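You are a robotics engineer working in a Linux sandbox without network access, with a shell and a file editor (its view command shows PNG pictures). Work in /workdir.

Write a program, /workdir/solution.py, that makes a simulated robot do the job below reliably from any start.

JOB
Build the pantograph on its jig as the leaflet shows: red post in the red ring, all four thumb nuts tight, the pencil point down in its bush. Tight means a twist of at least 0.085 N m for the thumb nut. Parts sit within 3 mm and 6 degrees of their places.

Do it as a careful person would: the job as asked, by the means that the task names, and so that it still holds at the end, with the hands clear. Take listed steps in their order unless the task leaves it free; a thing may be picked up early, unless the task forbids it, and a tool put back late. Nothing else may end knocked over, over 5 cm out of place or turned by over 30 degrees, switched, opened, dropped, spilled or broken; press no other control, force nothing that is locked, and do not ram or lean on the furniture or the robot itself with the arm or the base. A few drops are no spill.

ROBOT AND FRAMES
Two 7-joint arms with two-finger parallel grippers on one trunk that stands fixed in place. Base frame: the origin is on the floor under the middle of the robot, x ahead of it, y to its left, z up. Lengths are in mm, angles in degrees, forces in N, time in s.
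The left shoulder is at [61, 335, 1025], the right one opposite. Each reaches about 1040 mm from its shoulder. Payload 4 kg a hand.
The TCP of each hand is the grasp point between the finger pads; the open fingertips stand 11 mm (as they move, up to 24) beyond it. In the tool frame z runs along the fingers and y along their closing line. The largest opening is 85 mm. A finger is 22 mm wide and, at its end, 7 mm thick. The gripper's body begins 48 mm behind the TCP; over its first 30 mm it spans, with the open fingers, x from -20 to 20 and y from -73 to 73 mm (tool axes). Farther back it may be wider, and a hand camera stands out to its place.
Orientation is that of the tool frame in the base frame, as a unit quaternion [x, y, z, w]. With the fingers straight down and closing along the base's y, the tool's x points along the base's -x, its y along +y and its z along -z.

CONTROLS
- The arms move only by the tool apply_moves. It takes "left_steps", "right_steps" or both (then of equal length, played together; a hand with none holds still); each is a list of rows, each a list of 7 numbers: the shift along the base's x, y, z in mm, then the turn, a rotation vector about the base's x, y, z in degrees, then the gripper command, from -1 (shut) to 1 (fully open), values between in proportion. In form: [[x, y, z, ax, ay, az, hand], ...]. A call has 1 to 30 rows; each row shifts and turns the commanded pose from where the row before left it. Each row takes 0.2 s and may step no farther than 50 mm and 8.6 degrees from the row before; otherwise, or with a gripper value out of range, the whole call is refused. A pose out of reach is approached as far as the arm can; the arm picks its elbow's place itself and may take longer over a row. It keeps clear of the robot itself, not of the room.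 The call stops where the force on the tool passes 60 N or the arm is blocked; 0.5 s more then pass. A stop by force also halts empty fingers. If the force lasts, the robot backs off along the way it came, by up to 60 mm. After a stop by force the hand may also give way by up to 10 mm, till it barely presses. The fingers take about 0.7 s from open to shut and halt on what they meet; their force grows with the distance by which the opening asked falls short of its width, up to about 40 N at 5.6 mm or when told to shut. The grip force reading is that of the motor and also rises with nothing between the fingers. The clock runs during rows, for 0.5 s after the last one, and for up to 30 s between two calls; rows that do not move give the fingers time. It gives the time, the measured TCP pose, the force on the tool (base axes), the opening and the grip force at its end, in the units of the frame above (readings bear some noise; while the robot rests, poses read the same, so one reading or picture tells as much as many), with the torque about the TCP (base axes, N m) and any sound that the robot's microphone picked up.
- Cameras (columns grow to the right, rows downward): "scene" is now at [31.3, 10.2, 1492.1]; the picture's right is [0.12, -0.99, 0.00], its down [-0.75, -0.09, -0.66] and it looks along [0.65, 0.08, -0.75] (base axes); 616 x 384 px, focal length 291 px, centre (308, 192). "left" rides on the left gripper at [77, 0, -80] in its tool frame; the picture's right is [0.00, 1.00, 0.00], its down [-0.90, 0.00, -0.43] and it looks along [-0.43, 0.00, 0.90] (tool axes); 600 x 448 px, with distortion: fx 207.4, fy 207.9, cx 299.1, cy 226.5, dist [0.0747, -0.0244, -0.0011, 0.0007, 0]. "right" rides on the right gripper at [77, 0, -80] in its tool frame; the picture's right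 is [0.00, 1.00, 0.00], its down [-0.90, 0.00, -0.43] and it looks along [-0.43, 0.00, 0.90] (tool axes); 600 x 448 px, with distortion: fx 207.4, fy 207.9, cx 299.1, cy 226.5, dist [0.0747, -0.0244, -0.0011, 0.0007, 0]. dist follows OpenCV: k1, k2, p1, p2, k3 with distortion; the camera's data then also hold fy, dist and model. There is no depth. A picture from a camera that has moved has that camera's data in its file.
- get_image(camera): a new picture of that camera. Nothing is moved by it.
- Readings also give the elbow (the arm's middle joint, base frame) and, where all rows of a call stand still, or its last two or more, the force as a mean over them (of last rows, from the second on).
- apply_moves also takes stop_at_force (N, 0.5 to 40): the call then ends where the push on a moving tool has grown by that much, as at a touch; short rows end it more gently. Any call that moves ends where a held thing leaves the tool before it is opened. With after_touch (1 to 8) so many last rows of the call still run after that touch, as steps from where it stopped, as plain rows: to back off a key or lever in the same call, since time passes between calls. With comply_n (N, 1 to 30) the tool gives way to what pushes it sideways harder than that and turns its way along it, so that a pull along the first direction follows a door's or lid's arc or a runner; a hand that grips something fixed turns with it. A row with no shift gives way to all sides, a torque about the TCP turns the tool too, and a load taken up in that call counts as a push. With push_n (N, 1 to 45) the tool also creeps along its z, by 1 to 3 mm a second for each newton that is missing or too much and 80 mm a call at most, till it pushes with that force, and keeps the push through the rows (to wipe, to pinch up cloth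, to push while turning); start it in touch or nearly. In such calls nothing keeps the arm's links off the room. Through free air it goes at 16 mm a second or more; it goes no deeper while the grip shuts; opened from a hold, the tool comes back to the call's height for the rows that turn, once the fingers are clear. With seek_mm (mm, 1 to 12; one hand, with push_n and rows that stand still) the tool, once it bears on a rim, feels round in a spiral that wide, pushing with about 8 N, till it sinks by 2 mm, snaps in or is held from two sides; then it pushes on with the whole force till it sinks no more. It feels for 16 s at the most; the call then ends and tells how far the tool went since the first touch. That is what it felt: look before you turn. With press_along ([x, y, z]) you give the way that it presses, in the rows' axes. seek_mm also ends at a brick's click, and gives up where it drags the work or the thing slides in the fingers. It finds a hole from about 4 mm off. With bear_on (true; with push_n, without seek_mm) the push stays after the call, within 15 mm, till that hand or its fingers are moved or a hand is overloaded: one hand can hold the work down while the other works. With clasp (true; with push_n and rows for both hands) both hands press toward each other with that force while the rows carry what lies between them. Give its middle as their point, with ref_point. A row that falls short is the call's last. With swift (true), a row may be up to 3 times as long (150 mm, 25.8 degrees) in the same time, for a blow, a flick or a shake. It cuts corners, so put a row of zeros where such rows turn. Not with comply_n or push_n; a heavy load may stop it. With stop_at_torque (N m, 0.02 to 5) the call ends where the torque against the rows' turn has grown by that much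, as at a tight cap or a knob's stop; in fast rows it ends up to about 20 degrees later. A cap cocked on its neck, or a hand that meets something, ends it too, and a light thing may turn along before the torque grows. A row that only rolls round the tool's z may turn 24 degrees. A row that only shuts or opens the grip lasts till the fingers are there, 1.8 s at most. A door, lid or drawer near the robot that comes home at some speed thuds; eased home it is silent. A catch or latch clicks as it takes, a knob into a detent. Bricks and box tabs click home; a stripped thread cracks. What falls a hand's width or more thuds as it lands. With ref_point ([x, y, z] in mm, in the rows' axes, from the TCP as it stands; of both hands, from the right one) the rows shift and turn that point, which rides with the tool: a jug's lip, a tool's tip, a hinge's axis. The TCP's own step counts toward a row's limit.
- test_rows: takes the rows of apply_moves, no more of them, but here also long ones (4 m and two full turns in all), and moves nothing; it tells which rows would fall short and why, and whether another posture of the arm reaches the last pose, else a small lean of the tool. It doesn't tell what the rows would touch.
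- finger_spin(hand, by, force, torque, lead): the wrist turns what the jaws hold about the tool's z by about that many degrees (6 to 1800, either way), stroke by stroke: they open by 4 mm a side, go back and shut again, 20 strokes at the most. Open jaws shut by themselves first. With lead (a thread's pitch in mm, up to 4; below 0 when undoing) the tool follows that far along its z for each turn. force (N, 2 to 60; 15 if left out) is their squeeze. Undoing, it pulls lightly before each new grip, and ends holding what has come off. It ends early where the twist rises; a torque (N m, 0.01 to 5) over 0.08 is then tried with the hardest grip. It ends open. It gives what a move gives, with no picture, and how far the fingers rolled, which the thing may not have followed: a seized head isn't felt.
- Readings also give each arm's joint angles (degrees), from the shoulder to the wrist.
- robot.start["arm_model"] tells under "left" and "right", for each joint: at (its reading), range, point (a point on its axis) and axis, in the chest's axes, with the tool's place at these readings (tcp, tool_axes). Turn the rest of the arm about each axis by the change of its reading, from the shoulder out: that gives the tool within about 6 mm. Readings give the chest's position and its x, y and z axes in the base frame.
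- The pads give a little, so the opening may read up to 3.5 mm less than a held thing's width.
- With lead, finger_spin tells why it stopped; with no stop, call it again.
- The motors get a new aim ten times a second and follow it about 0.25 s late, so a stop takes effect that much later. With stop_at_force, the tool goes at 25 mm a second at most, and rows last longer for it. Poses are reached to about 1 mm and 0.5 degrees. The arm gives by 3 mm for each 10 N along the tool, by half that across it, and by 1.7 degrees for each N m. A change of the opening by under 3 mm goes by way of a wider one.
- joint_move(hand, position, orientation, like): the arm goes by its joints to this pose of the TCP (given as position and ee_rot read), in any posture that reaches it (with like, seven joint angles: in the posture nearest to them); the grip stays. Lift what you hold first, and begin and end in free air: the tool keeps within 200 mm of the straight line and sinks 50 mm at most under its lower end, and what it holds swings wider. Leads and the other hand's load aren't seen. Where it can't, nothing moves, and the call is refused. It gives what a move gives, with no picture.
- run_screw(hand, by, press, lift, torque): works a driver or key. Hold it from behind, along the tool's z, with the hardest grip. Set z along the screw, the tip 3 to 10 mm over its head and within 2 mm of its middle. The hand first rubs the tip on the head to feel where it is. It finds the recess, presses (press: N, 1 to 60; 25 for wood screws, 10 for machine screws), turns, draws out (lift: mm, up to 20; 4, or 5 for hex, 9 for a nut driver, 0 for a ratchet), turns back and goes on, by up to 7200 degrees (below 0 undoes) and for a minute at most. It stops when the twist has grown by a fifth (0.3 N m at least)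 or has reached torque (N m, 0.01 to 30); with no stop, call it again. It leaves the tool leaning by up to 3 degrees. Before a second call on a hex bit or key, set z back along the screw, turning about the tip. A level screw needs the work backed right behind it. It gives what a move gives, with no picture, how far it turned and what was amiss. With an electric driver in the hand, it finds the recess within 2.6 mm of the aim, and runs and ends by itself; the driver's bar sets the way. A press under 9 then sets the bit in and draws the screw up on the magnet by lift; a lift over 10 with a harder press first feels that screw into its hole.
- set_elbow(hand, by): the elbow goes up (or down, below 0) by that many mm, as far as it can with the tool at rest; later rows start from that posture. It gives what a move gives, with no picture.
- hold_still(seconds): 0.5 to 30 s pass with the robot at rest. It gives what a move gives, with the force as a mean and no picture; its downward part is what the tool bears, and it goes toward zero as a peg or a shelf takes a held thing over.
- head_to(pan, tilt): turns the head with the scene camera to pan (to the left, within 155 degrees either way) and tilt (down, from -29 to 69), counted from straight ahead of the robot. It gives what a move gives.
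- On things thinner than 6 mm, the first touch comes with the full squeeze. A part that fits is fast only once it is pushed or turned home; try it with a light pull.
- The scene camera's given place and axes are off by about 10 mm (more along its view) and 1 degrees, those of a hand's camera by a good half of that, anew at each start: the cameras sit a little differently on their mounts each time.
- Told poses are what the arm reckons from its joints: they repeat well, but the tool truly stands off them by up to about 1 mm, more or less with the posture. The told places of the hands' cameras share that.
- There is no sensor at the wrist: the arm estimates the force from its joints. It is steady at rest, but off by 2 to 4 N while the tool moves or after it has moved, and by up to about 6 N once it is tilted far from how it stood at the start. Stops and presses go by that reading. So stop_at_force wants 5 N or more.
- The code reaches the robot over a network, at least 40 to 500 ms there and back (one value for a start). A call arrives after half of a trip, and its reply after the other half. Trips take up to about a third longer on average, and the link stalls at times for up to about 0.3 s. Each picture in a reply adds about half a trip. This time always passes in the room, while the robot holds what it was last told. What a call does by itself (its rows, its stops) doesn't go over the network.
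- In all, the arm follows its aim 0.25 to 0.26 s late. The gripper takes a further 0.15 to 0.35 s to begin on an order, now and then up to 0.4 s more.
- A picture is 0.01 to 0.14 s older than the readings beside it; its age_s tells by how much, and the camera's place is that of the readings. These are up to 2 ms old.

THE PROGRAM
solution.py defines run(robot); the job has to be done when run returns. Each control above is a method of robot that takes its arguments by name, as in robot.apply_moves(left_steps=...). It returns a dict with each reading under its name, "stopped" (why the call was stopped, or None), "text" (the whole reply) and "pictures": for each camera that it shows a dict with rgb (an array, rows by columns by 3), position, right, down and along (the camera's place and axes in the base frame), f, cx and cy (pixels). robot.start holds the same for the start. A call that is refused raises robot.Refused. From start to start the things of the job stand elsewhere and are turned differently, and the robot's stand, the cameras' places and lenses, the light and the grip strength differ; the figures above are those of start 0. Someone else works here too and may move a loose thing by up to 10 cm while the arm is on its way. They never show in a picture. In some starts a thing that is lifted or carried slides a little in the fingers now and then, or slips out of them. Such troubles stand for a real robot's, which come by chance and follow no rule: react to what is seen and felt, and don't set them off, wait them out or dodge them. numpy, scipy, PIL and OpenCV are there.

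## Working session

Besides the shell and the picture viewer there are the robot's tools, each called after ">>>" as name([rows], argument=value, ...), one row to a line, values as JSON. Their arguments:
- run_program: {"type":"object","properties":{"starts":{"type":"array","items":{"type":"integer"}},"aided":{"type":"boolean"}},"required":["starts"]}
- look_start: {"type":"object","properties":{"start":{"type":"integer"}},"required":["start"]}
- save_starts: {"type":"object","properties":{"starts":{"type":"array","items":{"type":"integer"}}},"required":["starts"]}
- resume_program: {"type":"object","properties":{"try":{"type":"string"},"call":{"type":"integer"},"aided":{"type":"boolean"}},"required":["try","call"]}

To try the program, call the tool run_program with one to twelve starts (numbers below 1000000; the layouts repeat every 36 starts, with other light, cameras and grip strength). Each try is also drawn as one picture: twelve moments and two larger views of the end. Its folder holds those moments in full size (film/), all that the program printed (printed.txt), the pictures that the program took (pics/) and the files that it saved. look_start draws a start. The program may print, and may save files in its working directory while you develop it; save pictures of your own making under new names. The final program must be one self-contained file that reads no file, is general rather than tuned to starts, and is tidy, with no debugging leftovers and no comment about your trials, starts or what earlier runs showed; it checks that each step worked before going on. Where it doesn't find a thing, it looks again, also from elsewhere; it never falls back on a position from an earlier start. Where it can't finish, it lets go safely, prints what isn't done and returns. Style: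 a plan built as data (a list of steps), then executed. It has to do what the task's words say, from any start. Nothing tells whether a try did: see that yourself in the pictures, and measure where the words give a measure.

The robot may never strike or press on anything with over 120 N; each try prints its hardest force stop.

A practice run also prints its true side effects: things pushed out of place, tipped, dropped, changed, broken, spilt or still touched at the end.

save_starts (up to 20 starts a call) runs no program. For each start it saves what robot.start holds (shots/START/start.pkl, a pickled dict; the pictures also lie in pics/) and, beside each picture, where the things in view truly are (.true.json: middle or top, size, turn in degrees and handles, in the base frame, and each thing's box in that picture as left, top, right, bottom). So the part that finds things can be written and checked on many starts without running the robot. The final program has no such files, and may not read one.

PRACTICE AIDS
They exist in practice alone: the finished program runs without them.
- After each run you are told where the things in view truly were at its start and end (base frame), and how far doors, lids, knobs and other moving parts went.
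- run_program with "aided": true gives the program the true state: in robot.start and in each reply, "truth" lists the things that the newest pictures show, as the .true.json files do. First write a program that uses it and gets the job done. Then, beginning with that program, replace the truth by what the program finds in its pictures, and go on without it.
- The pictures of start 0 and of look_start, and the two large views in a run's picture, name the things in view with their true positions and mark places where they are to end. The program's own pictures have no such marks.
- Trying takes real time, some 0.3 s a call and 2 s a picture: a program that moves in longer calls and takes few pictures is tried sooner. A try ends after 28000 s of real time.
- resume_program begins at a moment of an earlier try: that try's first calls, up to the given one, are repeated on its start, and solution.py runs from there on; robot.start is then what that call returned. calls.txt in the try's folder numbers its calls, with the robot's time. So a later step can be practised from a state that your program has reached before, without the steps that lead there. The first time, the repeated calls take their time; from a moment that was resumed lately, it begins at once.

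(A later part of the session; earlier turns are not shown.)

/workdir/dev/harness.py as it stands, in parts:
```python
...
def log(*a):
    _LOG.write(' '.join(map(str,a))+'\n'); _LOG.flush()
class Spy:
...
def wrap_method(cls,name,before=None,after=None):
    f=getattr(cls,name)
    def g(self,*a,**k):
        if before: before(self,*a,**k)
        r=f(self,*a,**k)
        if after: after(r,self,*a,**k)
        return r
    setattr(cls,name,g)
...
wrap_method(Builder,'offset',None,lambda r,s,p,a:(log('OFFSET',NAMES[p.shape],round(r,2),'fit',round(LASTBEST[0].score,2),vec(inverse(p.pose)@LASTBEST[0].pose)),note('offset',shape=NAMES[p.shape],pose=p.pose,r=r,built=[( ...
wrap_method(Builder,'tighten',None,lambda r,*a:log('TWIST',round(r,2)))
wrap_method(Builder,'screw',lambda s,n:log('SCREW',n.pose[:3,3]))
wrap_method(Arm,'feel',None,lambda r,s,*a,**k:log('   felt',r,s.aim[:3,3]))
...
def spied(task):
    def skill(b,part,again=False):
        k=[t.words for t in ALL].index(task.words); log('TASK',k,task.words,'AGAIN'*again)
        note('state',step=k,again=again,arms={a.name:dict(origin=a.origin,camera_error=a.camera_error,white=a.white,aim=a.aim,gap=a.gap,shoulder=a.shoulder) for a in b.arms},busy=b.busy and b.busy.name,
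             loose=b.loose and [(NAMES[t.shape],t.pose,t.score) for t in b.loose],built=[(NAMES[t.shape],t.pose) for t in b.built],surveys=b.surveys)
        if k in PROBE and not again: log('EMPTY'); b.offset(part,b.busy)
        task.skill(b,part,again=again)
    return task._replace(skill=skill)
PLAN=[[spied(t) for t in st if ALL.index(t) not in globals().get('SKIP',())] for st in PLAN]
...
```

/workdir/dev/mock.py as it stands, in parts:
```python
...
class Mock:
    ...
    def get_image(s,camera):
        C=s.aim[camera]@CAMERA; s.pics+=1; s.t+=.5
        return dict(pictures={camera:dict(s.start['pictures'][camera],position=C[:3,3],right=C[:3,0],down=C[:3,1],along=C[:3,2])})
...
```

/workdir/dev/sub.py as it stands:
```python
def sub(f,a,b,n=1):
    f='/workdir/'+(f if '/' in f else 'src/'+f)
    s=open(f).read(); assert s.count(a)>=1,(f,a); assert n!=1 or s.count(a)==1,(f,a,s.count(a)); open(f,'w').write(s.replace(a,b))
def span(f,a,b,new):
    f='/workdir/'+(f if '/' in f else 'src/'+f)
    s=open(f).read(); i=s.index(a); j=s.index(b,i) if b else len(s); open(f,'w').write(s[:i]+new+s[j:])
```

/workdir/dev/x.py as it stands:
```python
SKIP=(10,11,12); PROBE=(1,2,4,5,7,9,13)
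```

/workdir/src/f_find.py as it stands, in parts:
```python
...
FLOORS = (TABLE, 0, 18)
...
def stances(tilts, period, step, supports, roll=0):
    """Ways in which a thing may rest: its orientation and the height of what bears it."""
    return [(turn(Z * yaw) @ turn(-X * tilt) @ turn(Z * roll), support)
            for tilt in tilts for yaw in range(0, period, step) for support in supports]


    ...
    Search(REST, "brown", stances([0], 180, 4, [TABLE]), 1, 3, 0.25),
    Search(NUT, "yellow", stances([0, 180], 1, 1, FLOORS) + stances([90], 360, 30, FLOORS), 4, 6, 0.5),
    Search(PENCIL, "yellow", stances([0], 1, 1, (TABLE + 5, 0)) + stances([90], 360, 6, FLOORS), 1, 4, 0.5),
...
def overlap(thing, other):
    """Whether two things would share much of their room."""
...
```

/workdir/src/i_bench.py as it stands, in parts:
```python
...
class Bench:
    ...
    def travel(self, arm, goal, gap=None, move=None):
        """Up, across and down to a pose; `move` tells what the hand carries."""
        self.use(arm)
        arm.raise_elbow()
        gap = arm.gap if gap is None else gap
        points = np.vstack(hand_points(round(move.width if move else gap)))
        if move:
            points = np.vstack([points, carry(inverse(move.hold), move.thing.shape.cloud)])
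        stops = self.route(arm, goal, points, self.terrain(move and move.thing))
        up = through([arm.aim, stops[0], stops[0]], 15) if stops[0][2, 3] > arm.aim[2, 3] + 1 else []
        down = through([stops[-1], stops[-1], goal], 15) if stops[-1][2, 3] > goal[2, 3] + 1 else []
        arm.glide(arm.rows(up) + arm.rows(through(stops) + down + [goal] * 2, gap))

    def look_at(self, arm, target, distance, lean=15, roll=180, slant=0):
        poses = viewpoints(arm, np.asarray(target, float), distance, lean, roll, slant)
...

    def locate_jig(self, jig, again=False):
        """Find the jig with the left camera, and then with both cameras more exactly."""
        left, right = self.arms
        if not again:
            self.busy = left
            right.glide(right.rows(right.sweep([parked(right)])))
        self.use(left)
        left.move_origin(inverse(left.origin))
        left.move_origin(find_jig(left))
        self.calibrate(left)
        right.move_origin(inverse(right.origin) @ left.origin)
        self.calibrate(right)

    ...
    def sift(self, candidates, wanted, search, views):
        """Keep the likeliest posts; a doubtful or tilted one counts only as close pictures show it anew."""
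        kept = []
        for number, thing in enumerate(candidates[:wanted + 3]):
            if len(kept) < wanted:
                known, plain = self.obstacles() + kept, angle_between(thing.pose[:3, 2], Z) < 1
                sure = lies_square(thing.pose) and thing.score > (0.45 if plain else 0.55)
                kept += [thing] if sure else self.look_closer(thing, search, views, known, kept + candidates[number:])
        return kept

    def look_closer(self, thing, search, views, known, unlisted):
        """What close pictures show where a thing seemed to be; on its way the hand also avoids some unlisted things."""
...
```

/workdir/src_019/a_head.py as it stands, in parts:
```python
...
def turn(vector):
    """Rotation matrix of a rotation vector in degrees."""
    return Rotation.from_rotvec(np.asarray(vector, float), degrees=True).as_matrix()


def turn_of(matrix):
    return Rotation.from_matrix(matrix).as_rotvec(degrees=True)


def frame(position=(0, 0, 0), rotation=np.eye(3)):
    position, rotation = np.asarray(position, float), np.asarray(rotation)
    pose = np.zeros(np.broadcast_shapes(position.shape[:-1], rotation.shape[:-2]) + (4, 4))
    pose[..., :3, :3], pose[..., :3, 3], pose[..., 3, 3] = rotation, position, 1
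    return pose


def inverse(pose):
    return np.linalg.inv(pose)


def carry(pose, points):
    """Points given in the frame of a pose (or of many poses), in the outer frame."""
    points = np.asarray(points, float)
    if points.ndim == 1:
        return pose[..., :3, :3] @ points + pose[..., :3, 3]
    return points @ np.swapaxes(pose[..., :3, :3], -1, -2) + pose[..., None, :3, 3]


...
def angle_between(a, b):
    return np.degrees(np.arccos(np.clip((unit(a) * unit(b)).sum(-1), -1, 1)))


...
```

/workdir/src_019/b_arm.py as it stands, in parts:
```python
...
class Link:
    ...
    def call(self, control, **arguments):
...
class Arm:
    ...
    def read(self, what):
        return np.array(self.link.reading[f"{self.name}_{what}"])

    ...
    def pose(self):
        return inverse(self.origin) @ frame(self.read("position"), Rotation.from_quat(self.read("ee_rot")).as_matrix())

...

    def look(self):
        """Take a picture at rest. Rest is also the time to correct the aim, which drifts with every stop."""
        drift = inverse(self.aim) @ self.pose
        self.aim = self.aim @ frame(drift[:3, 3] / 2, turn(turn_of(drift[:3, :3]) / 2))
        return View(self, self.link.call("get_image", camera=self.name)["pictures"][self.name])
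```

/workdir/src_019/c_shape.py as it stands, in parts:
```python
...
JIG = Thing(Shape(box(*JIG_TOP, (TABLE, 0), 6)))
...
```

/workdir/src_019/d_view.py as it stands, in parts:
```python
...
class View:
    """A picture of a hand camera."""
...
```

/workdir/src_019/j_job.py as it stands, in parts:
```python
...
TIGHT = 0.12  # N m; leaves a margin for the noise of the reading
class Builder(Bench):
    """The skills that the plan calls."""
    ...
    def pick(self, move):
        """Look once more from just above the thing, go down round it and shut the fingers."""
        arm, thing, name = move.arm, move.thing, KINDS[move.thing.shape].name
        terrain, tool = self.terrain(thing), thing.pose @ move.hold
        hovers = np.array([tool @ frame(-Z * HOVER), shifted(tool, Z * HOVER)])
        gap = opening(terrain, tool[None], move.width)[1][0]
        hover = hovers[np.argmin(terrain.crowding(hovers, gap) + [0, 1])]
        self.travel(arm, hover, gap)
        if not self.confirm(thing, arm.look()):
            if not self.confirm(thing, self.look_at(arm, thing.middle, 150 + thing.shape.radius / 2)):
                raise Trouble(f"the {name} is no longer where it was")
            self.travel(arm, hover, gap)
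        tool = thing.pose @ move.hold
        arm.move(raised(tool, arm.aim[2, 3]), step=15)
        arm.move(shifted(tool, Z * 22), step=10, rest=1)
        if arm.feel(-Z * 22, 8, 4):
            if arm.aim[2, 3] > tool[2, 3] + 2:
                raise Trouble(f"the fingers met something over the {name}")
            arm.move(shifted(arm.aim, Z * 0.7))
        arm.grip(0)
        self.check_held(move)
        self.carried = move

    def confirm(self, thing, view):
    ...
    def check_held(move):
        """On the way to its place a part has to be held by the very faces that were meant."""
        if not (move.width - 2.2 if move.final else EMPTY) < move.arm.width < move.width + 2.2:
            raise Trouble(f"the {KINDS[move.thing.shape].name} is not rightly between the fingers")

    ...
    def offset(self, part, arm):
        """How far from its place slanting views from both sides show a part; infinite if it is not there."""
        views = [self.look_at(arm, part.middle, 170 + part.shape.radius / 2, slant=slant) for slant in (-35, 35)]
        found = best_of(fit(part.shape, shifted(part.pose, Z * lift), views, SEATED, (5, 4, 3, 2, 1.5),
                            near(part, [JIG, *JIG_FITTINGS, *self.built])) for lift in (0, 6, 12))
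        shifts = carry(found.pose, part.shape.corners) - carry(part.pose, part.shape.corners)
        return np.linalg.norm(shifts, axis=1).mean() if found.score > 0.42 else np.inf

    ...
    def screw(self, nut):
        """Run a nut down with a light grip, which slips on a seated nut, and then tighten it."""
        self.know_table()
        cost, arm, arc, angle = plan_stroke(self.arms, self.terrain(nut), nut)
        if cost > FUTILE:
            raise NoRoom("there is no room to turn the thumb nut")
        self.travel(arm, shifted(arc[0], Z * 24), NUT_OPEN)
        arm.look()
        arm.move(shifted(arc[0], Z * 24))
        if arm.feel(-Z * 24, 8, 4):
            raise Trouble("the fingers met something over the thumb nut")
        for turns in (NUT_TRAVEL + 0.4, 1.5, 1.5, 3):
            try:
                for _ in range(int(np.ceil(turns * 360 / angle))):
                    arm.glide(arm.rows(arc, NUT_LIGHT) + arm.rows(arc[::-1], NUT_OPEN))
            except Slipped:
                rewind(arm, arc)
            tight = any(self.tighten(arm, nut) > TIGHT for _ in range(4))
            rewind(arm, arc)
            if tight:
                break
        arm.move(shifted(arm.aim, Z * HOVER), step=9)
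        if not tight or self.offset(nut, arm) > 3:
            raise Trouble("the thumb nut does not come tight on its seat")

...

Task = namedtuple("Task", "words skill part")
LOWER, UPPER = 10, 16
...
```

```bash
cd /workdir && python3 - <<'E'
exec(open('/workdir/dev/sub.py').read())
sub('f_find.py','stances([0, 180], 1, 1, FLOORS)','stances([0], 1, 1, FLOORS)')
sub('i_bench.py','''                kept += [thing] if sure else self.look_closer(thing, search, views, known, kept + candidates[number:])
''','''                if sure and not any(overlap(thing, other) for other in kept):
                    kept.append(thing)
                else:
                    kept += self.look_closer(thing, search, views, known, kept + candidates[number:])
''')
sub('j_job.py','found.score > 0.42','found.score > 0.47')
span('b_arm.py','    def look(self):',None,'''    def true_up(self):
        """Correct the aim, which drifts with every stop; the arm has to be at rest."""
        drift = inverse(self.aim) @ self.pose
        self.aim = self.aim @ frame(drift[:3, 3] / 2, turn(turn_of(drift[:3, :3]) / 2))

    def look(self):
        return View(self, self.link.call("get_image", camera=self.name)["pictures"][self.name])


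''')
sub('i_bench.py','''down + [goal] * 2, gap))
''','''down + [goal] * 2, gap))
        arm.true_up()
''')
sub('j_job.py','''        self.check_held(move)
        arm.look()
''','''        self.check_held(move)
''')
sub('j_job.py','''NUT_OPEN)
        arm.look()
''','''NUT_OPEN)
''')
sub('i_bench.py','def locate_jig(self, jig, again=False):','def locate_jig(self, again=False):')
sub('j_job.py','''Task = namedtuple("Task", "words skill part")''','''Task = namedtuple("Task", "words skill parts", defaults=((),))''') if False else None
E
grep -n "locate_jig\|task.part\|JIG)" src/*.py dev/harness.py dev/mock.py; cat dev/mock.py
```

```text
src/i_bench.py:78:    def locate_jig(self, again=False):
src/j_job.py:184:    [Task("find the jig", Builder.locate_jig, JIG)],
src/j_job.py:211:            task.skill(builder, task.part, again=troubles[task] > 0)
__name__='x'
exec(open('/workdir/dev/t17.py').read())
class Mock:
    class Refused(Exception): pass
    def __init__(s,st,o):
        s.start=st; s.r=dict(st); s.t=0; s.n=0; s.o=o; s.b=None; s.pics=0; s.loaded=False
        s.aim={h:frame(st[h+'_position'],Rotation.from_quat(st[h+'_ee_rot']).as_matrix()) for h in('left','right')}
        s.A=arms_of(st); s.worst=0
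    def reply(s,stopped=None):
        s.n+=1; s.t+=.8; s.r=dict(s.r,stopped=stopped,text=''); return s.r
    def apply_moves(s,**k):
        h='left' if 'left_steps' in k else 'right'; rows=k[h+'_steps']; assert 1<=len(rows)<=30; stopped=None
        for row in rows:
            P=s.aim[h]; roll=np.linalg.norm(row[:3])<.01 and np.linalg.norm(np.cross(unit(np.array(row[3:6])),P[:3,2]))<.02
            assert np.linalg.norm(row[:3])<=50 and np.linalg.norm(row[3:6])<=(24 if roll else 8.6),row
            Q=frame(P[:3,3]+row[:3],turn(row[3:6])@P[:3,:3]); s.t+=.2
            if 'stop_at_force' in k and row[6]==-1 and not s.b.held and Q[2,3]-tip_reach(0)<752.5: stopped='force'; break
            s.aim[h]=Q; st,be,ro,_=s.A[h].posture(Q); assert s.n<3 or abs(ro-s.A[h].posture(P)[2])<60,('roll jump',ro); s.worst=max(s.worst,s.A[h].strain(Q)*(s.n>3))
        P=s.aim[h]; gap=(rows[-1][6]+1)/2*85; w=max(gap,s.b.held if gap<1 else 20.8 if gap<20 else 0)
        s.r=dict(s.r); s.r.update({h+'_position':P[:3,3],h+'_ee_rot':Rotation.from_matrix(P[:3,:3]).as_quat(),h+'_gripper_width':w,h+'_joint angles':[0]*6+[s.A[h].posture(P)[2]],h+'_torque':[0,0,.25*(gap<1)]})
        return s.reply(stopped)
    def hold_still(s,seconds): s.t+=seconds; return s.reply()
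    def get_image(s,camera):
        C=s.aim[camera]@CAMERA; s.pics+=1; s.t+=.5
        return dict(pictures={camera:dict(s.start['pictures'][camera],position=C[:3,3],right=C[:3,0],down=C[:3,1],along=C[:3,2])})
def fit(model,pose,views,*a,**k): return Fit(pose,.9 - .01*pose[2,3]/100,100,np.eye(4))
def balance(*a): pass
class Votes:
    def __init__(s,*a): pass
_B=Builder
Arm.raise_elbow=lambda s:None
class Builder(_B):
    def __init__(s,r): super().__init__(r); r.b=s; s.held=0
    def screw(s,n): s.held=20.8; super().screw(n)
    def look_closer(s,thing,*a):
        arm = s.arms[int(thing.middle[1] < 60)]
        [s.look_at(arm, thing.middle, 160, lean, roll) for lean, roll in ((20, 110), (35, 180), (20, 250))]
        return [thing]
    def route(s,arm,goal,points,terrain):
        try: return super().route(arm,goal,points,terrain)
        except Trouble:
            print('   NOWAY',sys._getframe(2).f_code.co_name,vec(arm.aim)[:3],swing_twist(arm.aim[:3,:3]),np.array(arm.posture(arm.aim)),'->',goal[:3,3],swing_twist(goal[:3,:3]),np.array(arm.posture(goal)),[terrain.headroom(carry(p,points),2)[0] for p in (arm.aim,goal)]); raise
    def pick(s,m):
        if VERB: print('   ',NAMES[m.thing.shape],desc(m),round(s.link.robot.t))
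        s.held=m.width; super().pick(m)
VERB=len(sys.argv)==2
for s in map(int,sys.argv[1:]):
    t0=time.time(); A,loose,o=layout(s); M=Mock(load(f'shots/{s}/start.pkl'),o)
    def find_jig(arm): arm.glide(arm.rows(arm.sweep([viewpoints(arm,np.array([640,50,753.]),340)[0]]))); return o
    def find(se,votes,known): return [t for t in loose if TWINS.get(t.shape,t.shape) is se.shape and not any(np.linalg.norm(t.middle-b.middle)<7 for b in M.b.built)]
    print('start',s,end=' '); run(M); print(f'   sim {M.t:.0f}s calls {M.n} pics {M.pics} strain {M.worst:.2f} cpu {time.time()-t0:.0f}',flush=True)
```

```bash
cd /workdir && python3 - <<'E'
exec(open('/workdir/dev/sub.py').read())
sub('j_job.py','''Task = namedtuple("Task", "words skill part")
''','''class Task:
    """Something to do: in words, and as a skill of the builder with its arguments."""

    def __init__(self, words, skill, *arguments):
        self.words, self.skill, self.arguments = words, skill, arguments


''')
sub('j_job.py','Builder.locate_jig, JIG)','Builder.locate_jig)')
sub('j_job.py','task.skill(builder, task.part, again','task.skill(builder, *task.arguments, again')
h='dev/harness.py'
sub(h,'def skill(b,part,again=False):','def skill(b,*part,again=False):')
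sub(h,"b.offset(part,b.busy)\n        task.skill(b,part,again=again)\n    return task._replace(skill=skill)","b.offset(*part,b.busy)\n        task.skill(b,*part,again=again)\n    return Task(task.words,skill,*task.arguments)")
sub(h,"wrap_method(Builder,'tighten',None,lambda r,*a:log('TWIST',round(r,2)))\n",'''def nut_yaw(arm,nut):
    c=carry(arm.origin,nut.middle); T=[t for t in SPY.get_image(camera=arm.name).get('truth',[]) if 'nut' in t['name'] and np.linalg.norm(t['centre']-c)<9]
    return (T[0]['yaw'],T[0]['centre'][2]) if T else None
def _tw(r,b,arm,nut):
    audit=globals().get('AUDIT')
    log('TWIST',round(r,2),nut_yaw(arm,nut) if audit else '')
    if audit and r>TIGHT and angle_between(arm.aim[:3,2],-Z)<1 and abs(nut.pose[0,3])<1:
        for lim in audit:
            L=b.link.call('finger_spin',hand=arm.name,by=40,lead=1,torque=lim); log('AUDIT',lim,nut_yaw(arm,nut))
        arm.aim=arm.pose
wrap_method(Builder,'tighten',lambda b,a,n:globals().get('AUDIT') and log('BEFORE',nut_yaw(a,n)),_tw)
_held=Builder.check_held
def check_held(m):
    if sys._getframe(1).f_code.co_name=='put': m.arm.look()
    _held(m)
Builder.check_held=staticmethod(check_held)
''')
E
echo 'AUDIT=(0.1,0.2)' > dev/x.py; sed -i 's/^class Builder(_B):/Arm.true_up=lambda s:None\nclass Builder(_B):/' dev/mock.py; python3 dev/mock.py 0 3 | tail; grep -n "finger_spin" -A1 runs/018_start40/log.txt | head; grep SPIN runs/018_start40/log.txt | cut -c1-400; bash build.sh dev/x.py
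```

```text
start 0 The pantograph is built.
   sim 946s calls 318 pics 71 strain 1.14 cpu 55
start 3 The pantograph is built.
   sim 935s calls 310 pics 73 strain 0.57 cpu 34
SPIN 0.13 t699.7 tw -98.5 Tz 0.21 w 31.6 0.1 z [528.4, 71.5, 804.5] ['fingers rolled: 3.0', 'strokes: 2', 'stopped: the twist at the wrist rose to the torque asked for']
SPIN 0.2 t712.2 tw -108.1 Tz 0.32 w 31.9 0.0 z [528.7, 71.8, 804.6] ['fingers rolled: 2.0', 'strokes: 2', 'stopped: the twist at the wrist rose to the torque asked for']
SPIN 0.3 t726.8 tw -161.7 Tz 0.25 w 31.6 0.1 z [529.1, 71.3, 804.2] ['fingers rolled: 36.0', 'strokes: 2', 'stopped: the twist at the wrist rose to the torque asked for']
```

>>> run_program(starts=[60,61,62,63,64,65,66,67,68,69,70,71], aided=true)

```text
start 60: the program ran to its end; ended at 1322 s after 528 calls; force stops 0; side effects: none; picture: runs/020_start60/film.png
truly, at the start (base frame, mm): black post middle [592.0, -176.0, 758.0], turned 108.0 degrees; black post middle [838.0, -333.0, 758.0], turned -3.0 degrees; black post middle [666.0, -389.0, 758.0], turned -162.0 degrees; red tracer post middle [626.0, -347.0, 742.0], turned -71.0 degrees; plain long bar middle [727.0, 266.0, 752.0], turned 172.0 degrees; short bar middle [721.0, 220.0, 752.0], turned 172.0 degrees; short bar middle [715.0, 175.0, 752.0], turned 172.0 degrees; long bar with bush middle [741.0, 310.0, 759.0], turned 172.0 degrees; short yellow pencil middle [829.0, -244.0, 782.0], turned -90.0 degrees; thumb nut middle [630.0, -217.0, 761.0], turned -90.0 degrees; thumb nut middle [680.0, -217.0, 761.0], turned -90.0 degrees; thumb nut middle [730.0, -217.0, 761.0], turned -90.0 degrees; thumb nut middle [780.0, -217.0, 761.0], turned -90.0 degrees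; fittings board middle [730.0, -242.0, 748.0], turned -90.0 degrees
truly, at the end (base frame, mm): black post middle [720.0, 18.0, 762.0], turned 87.0 degrees; black post middle [720.0, -88.0, 762.0], turned 87.0 degrees; black post middle [805.0, -35.0, 762.0], turned -93.0 degrees; red tracer post middle [635.0, -35.0, 762.0], turned 177.0 degrees; plain long bar middle [720.0, 19.0, 766.0], turned 148.0 degrees; short bar middle [678.0, -61.0, 766.0], turned 148.0 degrees; short bar middle [677.0, -8.0, 772.0], turned -148.0 degrees; long bar with bush middle [720.0, -87.0, 779.0], turned -148.0 degrees; thumb nut middle [805.0, -35.0, 782.0], turned -118.0 degrees; thumb nut middle [635.0, -35.0, 782.0], turned -78.0 degrees; thumb nut middle [720.0, -88.0, 782.0], turned -74.0 degrees; thumb nut middle [720.0, 18.0, 782.0], turned -73.0 degrees; bar rest middle [724.0, 243.0, 742.0], turned -98.0 degrees; fittings board middle [730.0, -242.0, 748.0], turned -90.0 degrees
[528] The pantograph is built.

start 61: the program ran to its end; ended at 1419 s after 592 calls; force stops 0; side effects: none; picture: runs/020_start61/film.png
truly, at the start (base frame, mm): black post middle [550.0, -103.0, 758.0], turned 0.0 degrees; black post middle [621.0, -323.0, 758.0], turned 88.0 degrees; black post middle [762.0, -226.0, 758.0], turned 40.0 degrees; red tracer post middle [744.0, -272.0, 742.0], turned 74.0 degrees; plain long bar middle [663.0, 340.0, 752.0], turned -178.0 degrees; short bar middle [665.0, 294.0, 752.0], turned -178.0 degrees; short bar middle [666.0, 248.0, 752.0], turned -178.0 degrees; long bar with bush middle [669.0, 386.0, 759.0], turned -178.0 degrees; short yellow pencil middle [754.0, -172.0, 782.0], turned -85.0 degrees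; thumb nut middle [554.0, -160.0, 761.0], turned -86.0 degrees; thumb nut middle [603.0, -157.0, 761.0], turned -86.0 degrees; thumb nut middle [653.0, -153.0, 761.0], turned -86.0 degrees; thumb nut middle [703.0, -149.0, 761.0], turned -86.0 degrees; fittings board middle [655.0, -178.0, 748.0], turned -86.0 degrees
truly, at the end (base frame, mm): black post middle [649.0, 89.0, 762.0], turned 87.0 degrees; black post middle [649.0, -17.0, 762.0], turned -93.0 degrees; red tracer post middle [564.0, 36.0, 762.0], turned 177.0 degrees; plain long bar middle [649.0, 89.0, 766.0], turned 148.0 degrees; short bar middle [606.0, 9.0, 766.0], turned 148.0 degrees; short bar middle [606.0, 63.0, 772.0], turned -148.0 degrees; long bar with bush middle [649.0, -16.0, 779.0], turned -148.0 degrees; short yellow pencil middle [564.0, -69.0, 795.0], turned -57.0 degrees; thumb nut middle [649.0, 89.0, 782.0], turned -57.0 degrees; thumb nut middle [649.0, -17.0, 782.0], turned -67.0 degrees; thumb nut middle [564.0, 36.0, 782.0], turned -77.0 degrees; bar rest middle [664.0, 317.0, 742.0], turned -88.0 degrees; fittings board middle [655.0, -178.0, 748.0], turned -86.0 degrees
[503]  pencil in the bush, point down: the pencil does not sit in its place.
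[530] set the pencil in the bush, point down: no loose pencil is to be seen.
[557] set the pencil in the bush, point down: no loose pencil is to be seen.
[585] set the pencil in the bush, point down: no loose pencil is to be seen.
[592] The pantograph is built.

start 62: the program ran to its end; ended at 1458 s after 509 calls; force stops 0; side effects: none; picture: runs/020_start62/film.png
truly, at the start (base frame, mm): black post middle [556.0, -1.0, 758.0], turned 129.0 degrees; black post middle [803.0, -215.0, 758.0], turned -77.0 degrees; black post middle [571.0, -260.0, 758.0], turned 128.0 degrees; red tracer post middle [611.0, -227.0, 742.0], turned 154.0 degrees; plain long bar middle [676.0, 366.0, 752.0], turned -158.0 degrees; short bar middle [694.0, 323.0, 752.0], turned -158.0 degrees; short bar middle [711.0, 281.0, 752.0], turned -158.0 degrees; long bar with bush middle [666.0, 411.0, 759.0], turned -158.0 degrees; short yellow pencil middle [781.0, -141.0, 782.0], turned -96.0 degrees; thumb nut middle [586.0, -94.0, 761.0], turned -96.0 degrees; thumb nut middle [636.0, -99.0, 761.0], turned -96.0 degrees; thumb nut middle [685.0, -104.0, 761.0], turned -96.0 degrees; thumb nut middle [735.0, -109.0, 761.0], turned -96.0 degrees; bar rest middle [685.0, 345.0, 742.0], turned -68.0 degrees; fittings board middle [683.0, -129.0, 748.0], turned -96.0 degrees
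truly, at the end (base frame, mm): black post middle [684.0, 124.0, 762.0], turned 87.0 degrees; black post middle [684.0, 18.0, 762.0], turned -93.0 degrees; black post middle [769.0, 71.0, 762.0], turned 177.0 degrees; red tracer post middle [600.0, 71.0, 762.0], turned 177.0 degrees; plain long bar middle [685.0, 124.0, 766.0], turned 148.0 degrees; short bar middle [642.0, 44.0, 766.0], turned 148.0 degrees; short bar middle [641.0, 98.0, 772.0], turned -148.0 degrees; long bar with bush middle [685.0, 19.0, 779.0], turned -148.0 degrees; short yellow pencil middle [599.0, -34.0, 795.0], turned -80.0 degrees; thumb nut middle [684.0, 124.0, 782.0], turned -44.0 degrees; thumb nut middle [600.0, 71.0, 782.0], turned -82.0 degrees; thumb nut middle [684.0, 18.0, 782.0], turned -71.0 degrees; bar rest middle [685.0, 345.0, 742.0], turned -68.0 degrees
[475]  pencil in the bush, point down: the pencil does not sit in its place.
[502] set the pencil in the bush, point down: no loose pencil is to be seen.
[509] The pantograph is built.

start 63: the program ran to its end; ended at 1484 s after 578 calls; force stops 0; side effects: none; picture: runs/020_start63/film.png
truly, at the start (base frame, mm): black post middle [728.0, -180.0, 758.0], turned -127.0 degrees; black post middle [776.0, -189.0, 758.0], turned -72.0 degrees; black post middle [807.0, -150.0, 758.0], turned 49.0 degrees; red tracer post middle [573.0, -167.0, 742.0], turned -20.0 degrees; plain long bar middle [706.0, 452.0, 752.0], turned 167.0 degrees; short bar middle [696.0, 408.0, 752.0], turned 167.0 degrees; short bar middle [686.0, 363.0, 752.0], turned 167.0 degrees; long bar with bush middle [724.0, 496.0, 759.0], turned 167.0 degrees; short yellow pencil middle [782.0, -68.0, 782.0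], turned -92.0 degrees; thumb nut middle [584.0, -33.0, 761.0], turned -92.0 degrees; thumb nut middle [634.0, -35.0, 761.0], turned -92.0 degrees; thumb nut middle [684.0, -37.0, 761.0], turned -92.0 degrees; thumb nut middle [734.0, -39.0, 761.0], turned -92.0 degrees; fittings board middle [683.0, -62.0, 748.0], turned -92.0 degrees; bar rest middle [701.0, 430.0, 742.0], turned -103.0 degrees
truly, at the end (base frame, mm): black post middle [769.0, 142.0, 762.0], turned -93.0 degrees; black post middle [684.0, 89.0, 762.0], turned -93.0 degrees; black post middle [684.0, 195.0, 762.0], turned 87.0 degrees; plain long bar middle [684.0, 196.0, 766.0], turned 148.0 degrees; short bar middle [642.0, 169.0, 772.0], turned -148.0 degrees; short bar middle [642.0, 116.0, 766.0], turned 148.0 degrees; long bar with bush middle [684.0, 89.0, 779.0], turned -148.0 degrees; short yellow pencil middle [599.0, 36.0, 795.0], turned -74.0 degrees; thumb nut middle [684.0, 195.0, 782.0], turned -54.0 degrees; thumb nut middle [600.0, 142.0, 782.0], turned -81.0 degrees; thumb nut middle [684.0, 89.0, 782.0], turned -64.0 degrees; thumb nut middle [769.0, 142.0, 782.0], turned 113.0 degrees; bar rest middle [701.0, 430.0, 742.0], turned -103.0 degrees
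[320]  nut tight on the right post: the thumb nut does not sit in its place.
[364]  nut tight on the right post: the thumb nut does not sit in its place.
[426]  nut tight on the right post: the thumb nut does not sit in its place.
[578] The pantograph is built.

start 64: the program ran to its end; ended at 1323 s after 458 calls; force stops 0; side effects: none; picture: runs/020_start64/film.png
truly, at the start (base frame, mm): black post middle [536.0, 35.0, 742.0], turned -13.0 degrees; black post middle [749.0, -223.0, 758.0], turned -155.0 degrees; black post middle [631.0, -294.0, 758.0], turned -41.0 degrees; red tracer post middle [558.0, -239.0, 742.0], turned 46.0 degrees; plain long bar middle [684.0, 339.0, 752.0], turned -180.0 degrees; short bar middle [684.0, 293.0, 752.0], turned -180.0 degrees; short bar middle [684.0, 247.0, 752.0], turned -180.0 degrees; long bar with bush middle [729.0, 473.0, 745.0], turned 135.0 degrees; short yellow pencil middle [793.0, -138.0, 782.0], turned -90.0 degrees; thumb nut middle [594.0, -111.0, 761.0], turned -90.0 degrees; thumb nut middle [644.0, -111.0, 761.0], turned -90.0 degrees; thumb nut middle [694.0, -111.0, 761.0], turned -90.0 degrees; thumb nut middle [744.0, -111.0, 761.0], turned -90.0 degrees; bar rest middle [684.0, 316.0, 742.0], turned -90.0 degrees; fittings board middle [694.0, -136.0, 748.0], turned -90.0 degrees; leaflet middle [919.0, 106.0, 868.0], turned -90.0 degrees
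truly, at the end (base frame, mm): black post middle [684.0, 18.0, 762.0], turned 87.0 degrees; black post middle [769.0, 71.0, 762.0], turned -3.0 degrees; plain long bar middle [684.0, 125.0, 766.0], turned 148.0 degrees; short bar middle [642.0, 45.0, 766.0], turned 148.0 degrees; short bar middle [641.0, 98.0, 772.0], turned -148.0 degrees; long bar with bush middle [684.0, 18.0, 779.0], turned -148.0 degrees; short yellow pencil middle [599.0, -35.0, 795.0], turned -72.0 degrees; thumb nut middle [684.0, 124.0, 782.0], turned -56.0 degrees; thumb nut middle [600.0, 71.0, 782.0], turned -90.0 degrees; thumb nut middle [769.0, 71.0, 782.0], turned -63.0 degrees; thumb nut middle [684.0, 18.0, 782.0], turned -68.0 degrees; bar rest middle [684.0, 316.0, 742.0], turned -90.0 degrees
[458] The pantograph is built.

start 65: the program ran to its end; ended at 1180 s after 446 calls; force stops 0; side effects: none; picture: runs/020_start65/film.png
truly, at the start (base frame, mm): black post middle [560.0, -64.0, 758.0], turned -126.0 degrees; black post middle [821.0, -240.0, 758.0], turned -19.0 degrees; black post middle [795.0, -207.0, 758.0], turned 82.0 degrees; red tracer post middle [566.0, -220.0, 742.0], turned 16.0 degrees; plain long bar middle [680.0, 379.0, 752.0], turned -161.0 degrees; short bar middle [695.0, 335.0, 752.0], turned -161.0 degrees; short bar middle [711.0, 292.0, 752.0], turned -161.0 degrees; long bar with bush middle [672.0, 425.0, 759.0], turned -161.0 degrees; short yellow pencil middle [787.0, -134.0, 782.0], turned -85.0 degrees; thumb nut middle [587.0, -123.0, 761.0], turned -85.0 degrees; thumb nut middle [637.0, -119.0, 761.0], turned -85.0 degrees; thumb nut middle [687.0, -115.0, 761.0], turned -85.0 degrees; thumb nut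 middle [736.0, -111.0, 761.0], turned -85.0 degrees; fittings board middle [689.0, -140.0, 748.0], turned -85.0 degrees; bar rest middle [688.0, 357.0, 742.0], turned -71.0 degrees
truly, at the end (base frame, mm): black post middle [769.0, 71.0, 762.0], turned 177.0 degrees; black post middle [684.0, 18.0, 762.0], turned 87.0 degrees; plain long bar middle [684.0, 125.0, 766.0], turned 148.0 degrees; short bar middle [642.0, 45.0, 766.0], turned 148.0 degrees; short bar middle [642.0, 98.0, 772.0], turned -148.0 degrees; long bar with bush middle [685.0, 19.0, 779.0], turned -148.0 degrees; short yellow pencil middle [600.0, -34.0, 795.0], turned -69.0 degrees; thumb nut middle [684.0, 124.0, 782.0], turned -47.0 degrees; thumb nut middle [600.0, 71.0, 782.0], turned -74.0 degrees; thumb nut middle [769.0, 71.0, 782.0], turned -64.0 degrees; thumb nut middle [684.0, 18.0, 782.0], turned -66.0 degrees; bar rest middle [688.0, 357.0, 742.0], turned -71.0 degrees
[446] The pantograph is built.

start 66: the program ran to its end; ended at 955 s after 371 calls; force stops 0; side effects: none; picture: runs/020_start66/film.png
truly, at the start (base frame, mm): black post middle [546.0, -24.0, 758.0], turned -81.0 degrees; black post middle [617.0, -355.0, 758.0], turned 91.0 degrees; black post middle [684.0, -319.0, 758.0], turned -21.0 degrees; red tracer post middle [555.0, -95.0, 742.0], turned 48.0 degrees; plain long bar middle [698.0, 292.0, 752.0], turned -171.0 degrees; short bar middle [705.0, 247.0, 752.0], turned -171.0 degrees; short bar middle [712.0, 201.0, 752.0], turned -171.0 degrees; long bar with bush middle [699.0, 339.0, 759.0], turned -171.0 degrees; short yellow pencil middle [793.0, -208.0, 782.0], turned -90.0 degrees; thumb nut middle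 [595.0, -181.0, 761.0], turned -90.0 degrees; thumb nut middle [645.0, -181.0, 761.0], turned -90.0 degrees; thumb nut middle [695.0, -181.0, 761.0], turned -90.0 degrees; thumb nut middle [745.0, -181.0, 761.0], turned -90.0 degrees; fittings board middle [695.0, -206.0, 748.0], turned -90.0 degrees; bar rest middle [701.0, 270.0, 742.0], turned -81.0 degrees
truly, at the end (base frame, mm): black post middle [546.0, -24.0, 758.0], turned -81.0 degrees; black post middle [617.0, -355.0, 758.0], turned 91.0 degrees; black post middle [684.0, -319.0, 758.0], turned -21.0 degrees; red tracer post middle [598.0, -1.0, 763.0], turned 0.0 degrees; plain long bar middle [698.0, 292.0, 752.0], turned -171.0 degrees; short bar middle [705.0, 247.0, 752.0], turned -171.0 degrees; short bar middle [712.0, 201.0, 752.0], turned -171.0 degrees; long bar with bush middle [699.0, 339.0, 759.0], turned -171.0 degrees; short yellow pencil middle [793.0, -208.0, 782.0], turned -90.0 degrees; thumb nut middle [595.0, -181.0, 761.0], turned -90.0 degrees; thumb nut middle [645.0, -181.0, 761.0], turned -90.0 degrees; thumb nut middle [695.0, -181.0, 761.0], turned -90.0 degrees; thumb nut middle [745.0, -181.0, 761.0], turned -90.0 degrees; bar rest middle [701.0, 270.0, 742.0], turned -81.0 degrees; fittings board middle [695.0, -206.0, 748.0], turned -90.0 degrees
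[102]  the red post in the red ring: the red post does not sit in its place.
[143]  to set the red post in the red ring: no loose red post is to be seen.
[193]  to set the red post in the red ring: no loose red post is to be seen.
[234]  to set the red post in the red ring: no loose red post is to be seen.
[271]  to set the red post in the red ring: no loose red post is to be seen.
[306]  to set the red post in the red ring: no loose red post is to be seen.
[334]  to set the red post in the red ring: no loose red post is to be seen.
[367]  to set the red post in the red ring: no loose red post is to be seen.
[371] umb nut tight on the far post; set the pencil in the bush, point down.

start 67: the program ran to its end; ended at 1240 s after 461 calls; force stops 0; side effects: none; picture: runs/020_start67/film.png
truly, at the start (base frame, mm): black post middle [639.0, -226.0, 758.0], turned -23.0 degrees; black post middle [486.0, -27.0, 758.0], turned -48.0 degrees; black post middle [492.0, 46.0, 758.0], turned 87.0 degrees; red tracer post middle [546.0, -235.0, 742.0], turned -7.0 degrees; plain long bar middle [631.0, 380.0, 752.0], turned -161.0 degrees; short bar middle [646.0, 336.0, 752.0], turned -161.0 degrees; short bar middle [661.0, 293.0, 752.0], turned -161.0 degrees; long bar with bush middle [623.0, 426.0, 759.0], turned -161.0 degrees; short yellow pencil middle [723.0, -138.0, 782.0], turned -90.0 degrees; thumb nut middle [524.0, -111.0, 761.0], turned -90.0 degrees; thumb nut middle [574.0, -111.0, 761.0], turned -90.0 degrees; thumb nut middle [624.0, -111.0, 761.0], turned -90.0 degrees; thumb nut middle [674.0, -111.0, 761.0], turned -90.0 degrees; fittings board middle [624.0, -136.0, 748.0], turned -90.0 degrees; bar rest middle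 [638.0, 358.0, 742.0], turned -71.0 degrees; leaflet middle [848.0, 106.0, 868.0], turned -90.0 degrees
truly, at the end (base frame, mm): black post middle [614.0, 18.0, 762.0], turned -3.0 degrees; black post middle [699.0, 71.0, 762.0], turned 87.0 degrees; plain long bar middle [614.0, 124.0, 766.0], turned 148.0 degrees; short bar middle [571.0, 45.0, 766.0], turned 148.0 degrees; short bar middle [571.0, 98.0, 772.0], turned -149.0 degrees; long bar with bush middle [614.0, 18.0, 779.0], turned -148.0 degrees; short yellow pencil middle [528.0, -34.0, 795.0], turned -79.0 degrees; thumb nut middle [529.0, 71.0, 782.0], turned -79.0 degrees; thumb nut middle [614.0, 124.0, 782.0], turned -68.0 degrees; thumb nut middle [699.0, 71.0, 782.0], turned -53.0 degrees; thumb nut middle [614.0, 18.0, 782.0], turned -66.0 degrees; bar rest middle [638.0, 358.0, 742.0], turned -71.0 degrees; fittings board middle [624.0, -136.0, 748.0], turned -90.0 degrees
[80]  the red post in the red ring: the red post does not sit in its place.
[461] The pantograph is built.

start 68: the program ran to its end; ended at 1224 s after 479 calls; force stops 0; side effects: none; picture: runs/020_start68/film.png
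truly, at the start (base frame, mm): black post middle [729.0, -71.0, 758.0], turned -42.0 degrees; black post middle [734.0, -291.0, 758.0], turned -62.0 degrees; black post middle [830.0, -233.0, 758.0], turned -67.0 degrees; red tracer post middle [592.0, -257.0, 742.0], turned 121.0 degrees; plain long bar middle [697.0, 380.0, 752.0], turned -163.0 degrees; short bar middle [711.0, 336.0, 752.0], turned -163.0 degrees; short bar middle [725.0, 293.0, 752.0], turned -163.0 degrees; long bar with bush middle [691.0, 427.0, 759.0], turned -163.0 degrees; short yellow pencil middle [793.0, -138.0, 782.0], turned -90.0 degrees; thumb nut middle [594.0, -111.0, 761.0], turned -90.0 degrees; thumb nut middle [644.0, -111.0, 761.0], turned -90.0 degrees; thumb nut middle [694.0, -111.0, 761.0], turned -90.0 degrees; thumb nut middle [744.0, -111.0, 761.0], turned -90.0 degrees; fittings board middle [694.0, -136.0, 748.0], turned -90.0 degrees; bar rest middle [704.0, 358.0, 742.0], turned -73.0 degrees; leaflet middle [919.0, 106.0, 868.0], turned -90.0 degrees
truly, at the end (base frame, mm): black post middle [769.0, 71.0, 762.0], turned -3.0 degrees; black post middle [685.0, 18.0, 762.0], turned 87.0 degrees; plain long bar middle [684.0, 125.0, 766.0], turned 148.0 degrees; short bar middle [642.0, 45.0, 766.0], turned 148.0 degrees; short bar middle [641.0, 98.0, 772.0], turned -148.0 degrees; long bar with bush middle [685.0, 19.0, 779.0], turned -148.0 degrees; short yellow pencil middle [599.0, -34.0, 795.0], turned -72.0 degrees; thumb nut middle [684.0, 124.0, 782.0], turned -60.0 degrees; thumb nut middle [769.0, 71.0, 782.0], turned -66.0 degrees; thumb nut middle [600.0, 71.0, 782.0], turned -77.0 degrees; thumb nut middle [685.0, 18.0, 782.0], turned -71.0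 degrees; bar rest middle [704.0, 358.0, 742.0], turned -73.0 degrees
[479] The pantograph is built.

start 69: the program ran to its end; ended at 1422 s after 548 calls; force stops 0; side effects: none; picture: runs/020_start69/film.png
truly, at the start (base frame, mm): black post middle [663.0, -271.0, 758.0], turned -103.0 degrees; black post middle [559.0, 15.0, 758.0], turned 14.0 degrees; black post middle [568.0, -287.0, 758.0], turned 111.0 degrees; red tracer post middle [595.0, -188.0, 742.0], turned -53.0 degrees; plain long bar middle [687.0, 364.0, 752.0], turned 172.0 degrees; short bar middle [681.0, 319.0, 752.0], turned 172.0 degrees; short bar middle [675.0, 273.0, 752.0], turned 172.0 degrees; long bar with bush middle [702.0, 409.0, 759.0], turned 172.0 degrees; short yellow pencil middle [788.0, -137.0, 782.0], turned -96.0 degrees; thumb nut middle [593.0, -89.0, 761.0], turned -96.0 degrees; thumb nut middle [643.0, -95.0, 761.0], turned -96.0 degrees; thumb nut middle [692.0, -100.0, 761.0], turned -96.0 degrees; thumb nut middle [742.0, -105.0, 761.0], turned -96.0 degrees; fittings board middle [690.0, -125.0, 748.0], turned -96.0 degrees; bar rest middle [684.0, 341.0, 742.0], turned -98.0 degrees; leaflet middle [919.0, 106.0, 868.0], turned -90.0 degrees
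truly, at the end (base frame, mm): black post middle [684.0, 124.0, 762.0], turned -93.0 degrees; plain long bar middle [684.0, 124.0, 766.0], turned 148.0 degrees; short bar middle [641.0, 97.0, 772.0], turned -148.0 degrees; short bar middle [642.0, 44.0, 766.0], turned 148.0 degrees; long bar with bush middle [685.0, 18.0, 779.0], turned -148.0 degrees; bar rest middle [684.0, 341.0, 742.0], turned -98.0 degrees
[116] lack post in the far pocket: the black post does not sit in its place.
[487]  pencil in the bush, point down: the pencil does not sit in its place.
[514] set the pencil in the bush, point down: no loose pencil is to be seen.
[541] set the pencil in the bush, point down: no loose pencil is to be seen.
[548] The pantograph is built.

start 70: the program ran to its end; ended at 1515 s after 665 calls; force stops 0; side effects: none; picture: runs/020_start70/film.png
truly, at the start (base frame, mm): black post middle [488.0, 184.0, 758.0], turned -145.0 degrees; black post middle [571.0, -228.0, 758.0], turned -123.0 degrees; black post middle [494.0, 7.0, 758.0], turned -3.0 degrees; red tracer post middle [705.0, -283.0, 742.0], turned -70.0 degrees; plain long bar middle [624.0, 364.0, 752.0], turned -172.0 degrees; short bar middle [630.0, 318.0, 752.0], turned -172.0 degrees; short bar middle [637.0, 273.0, 752.0], turned -172.0 degrees; long bar with bush middle [626.0, 410.0, 759.0], turned -172.0 degrees; short yellow pencil middle [723.0, -138.0, 782.0], turned -90.0 degrees; thumb nut middle [524.0, -111.0, 761.0], turned -90.0 degrees; thumb nut middle [574.0, -111.0, 761.0], turned -90.0 degrees; thumb nut middle [624.0, -111.0, 761.0], turned -90.0 degrees; thumb nut middle [674.0, -111.0, 761.0], turned -90.0 degrees; fittings board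 middle [624.0, -136.0, 748.0], turned -90.0 degrees; bar rest middle [627.0, 341.0, 742.0], turned -82.0 degrees
truly, at the end (base frame, mm): black post middle [614.0, 124.0, 762.0], turned 177.0 degrees; black post middle [698.0, 71.0, 762.0], turned -93.0 degrees; black post middle [614.0, 18.0, 762.0], turned -2.0 degrees; plain long bar middle [614.0, 124.0, 766.0], turned 148.0 degrees; short bar middle [571.0, 45.0, 766.0], turned 148.0 degrees; short bar middle [571.0, 98.0, 772.0], turned -148.0 degrees; long bar with bush middle [613.0, 18.0, 779.0], turned -148.0 degrees; short yellow pencil middle [528.0, -35.0, 795.0], turned -76.0 degrees; thumb nut middle [529.0, 71.0, 782.0], turned -79.0 degrees; thumb nut middle [614.0, 124.0, 782.0], turned -48.0 degrees; thumb nut middle [699.0, 71.0, 782.0], turned -64.0 degrees; thumb nut middle [614.0, 18.0, 782.0], turned -69.0 degrees; bar rest middle [627.0, 341.0, 742.0], turned -82.0 degrees; fittings board middle [623.0, -136.0, 748.0], turned -90.0 degrees
[472]  pencil in the bush, point down: the pencil does not sit in its place.
[499] set the pencil in the bush, point down: no loose pencil is to be seen.
[526] set the pencil in the bush, point down: no loose pencil is to be seen.
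[554] set the pencil in the bush, point down: no loose pencil is to be seen.
[581] set the pencil in the bush, point down: no loose pencil is to be seen.
[608] set the pencil in the bush, point down: no loose pencil is to be seen.
[635] set the pencil in the bush, point down: no loose pencil is to be seen.
[662] set the pencil in the bush, point down: no loose pencil is to be seen.
[665] Not done: set the pencil in the bush, point down.

start 71: the program ran to its end; ended at 1189 s after 484 calls; force stops 0; side effects: none; picture: runs/020_start71/film.png
truly, at the start (base frame, mm): black post middle [489.0, -40.0, 758.0], turned -130.0 degrees; black post middle [568.0, -262.0, 758.0], turned 13.0 degrees; black post middle [705.0, -246.0, 758.0], turned 90.0 degrees; red tracer post middle [610.0, -249.0, 742.0], turned 153.0 degrees; plain long bar middle [624.0, 388.0, 752.0], turned -165.0 degrees; short bar middle [636.0, 343.0, 752.0], turned -165.0 degrees; short bar middle [648.0, 299.0, 752.0], turned -165.0 degrees; long bar with bush middle [620.0, 434.0, 759.0], turned -165.0 degrees; short yellow pencil middle [722.0, -138.0, 782.0], turned -90.0 degrees; thumb nut middle [524.0, -111.0, 761.0], turned -90.0 degrees; thumb nut middle [574.0, -111.0, 761.0], turned -90.0 degrees; thumb nut middle [624.0, -111.0, 761.0], turned -90.0 degrees; thumb nut middle [674.0, -111.0, 761.0], turned -90.0 degrees; bar rest middle [630.0, 365.0, 742.0], turned -75.0 degrees; fittings board middle [624.0, -136.0, 748.0], turned -90.0 degrees; leaflet middle [848.0, 106.0, 868.0], turned -90.0 degrees
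truly, at the end (base frame, mm): black post middle [699.0, 71.0, 762.0], turned -93.0 degrees; black post middle [614.0, 18.0, 762.0], turned 87.0 degrees; plain long bar middle [614.0, 124.0, 766.0], turned 148.0 degrees; short bar middle [571.0, 45.0, 766.0], turned 147.0 degrees; short bar middle [571.0, 97.0, 772.0], turned -148.0 degrees; long bar with bush middle [613.0, 18.0, 779.0], turned -148.0 degrees; short yellow pencil middle [528.0, -35.0, 795.0], turned -75.0 degrees; thumb nut middle [529.0, 71.0, 782.0], turned -80.0 degrees; thumb nut middle [614.0, 124.0, 782.0], turned -56.0 degrees; thumb nut middle [698.0, 71.0, 782.0], turned -69.0 degrees; thumb nut middle [614.0, 18.0, 782.0], turned -69.0 degrees; bar rest middle [630.0, 365.0, 742.0], turned -75.0 degrees; fittings board middle [624.0, -136.0, 748.0], turned -90.0 degrees
[83]  the red post in the red ring: the red post is no longer where it was.
[477]  pencil in the bush, point down: the pencil does not sit in its place.
[484] The pantograph is built.
```

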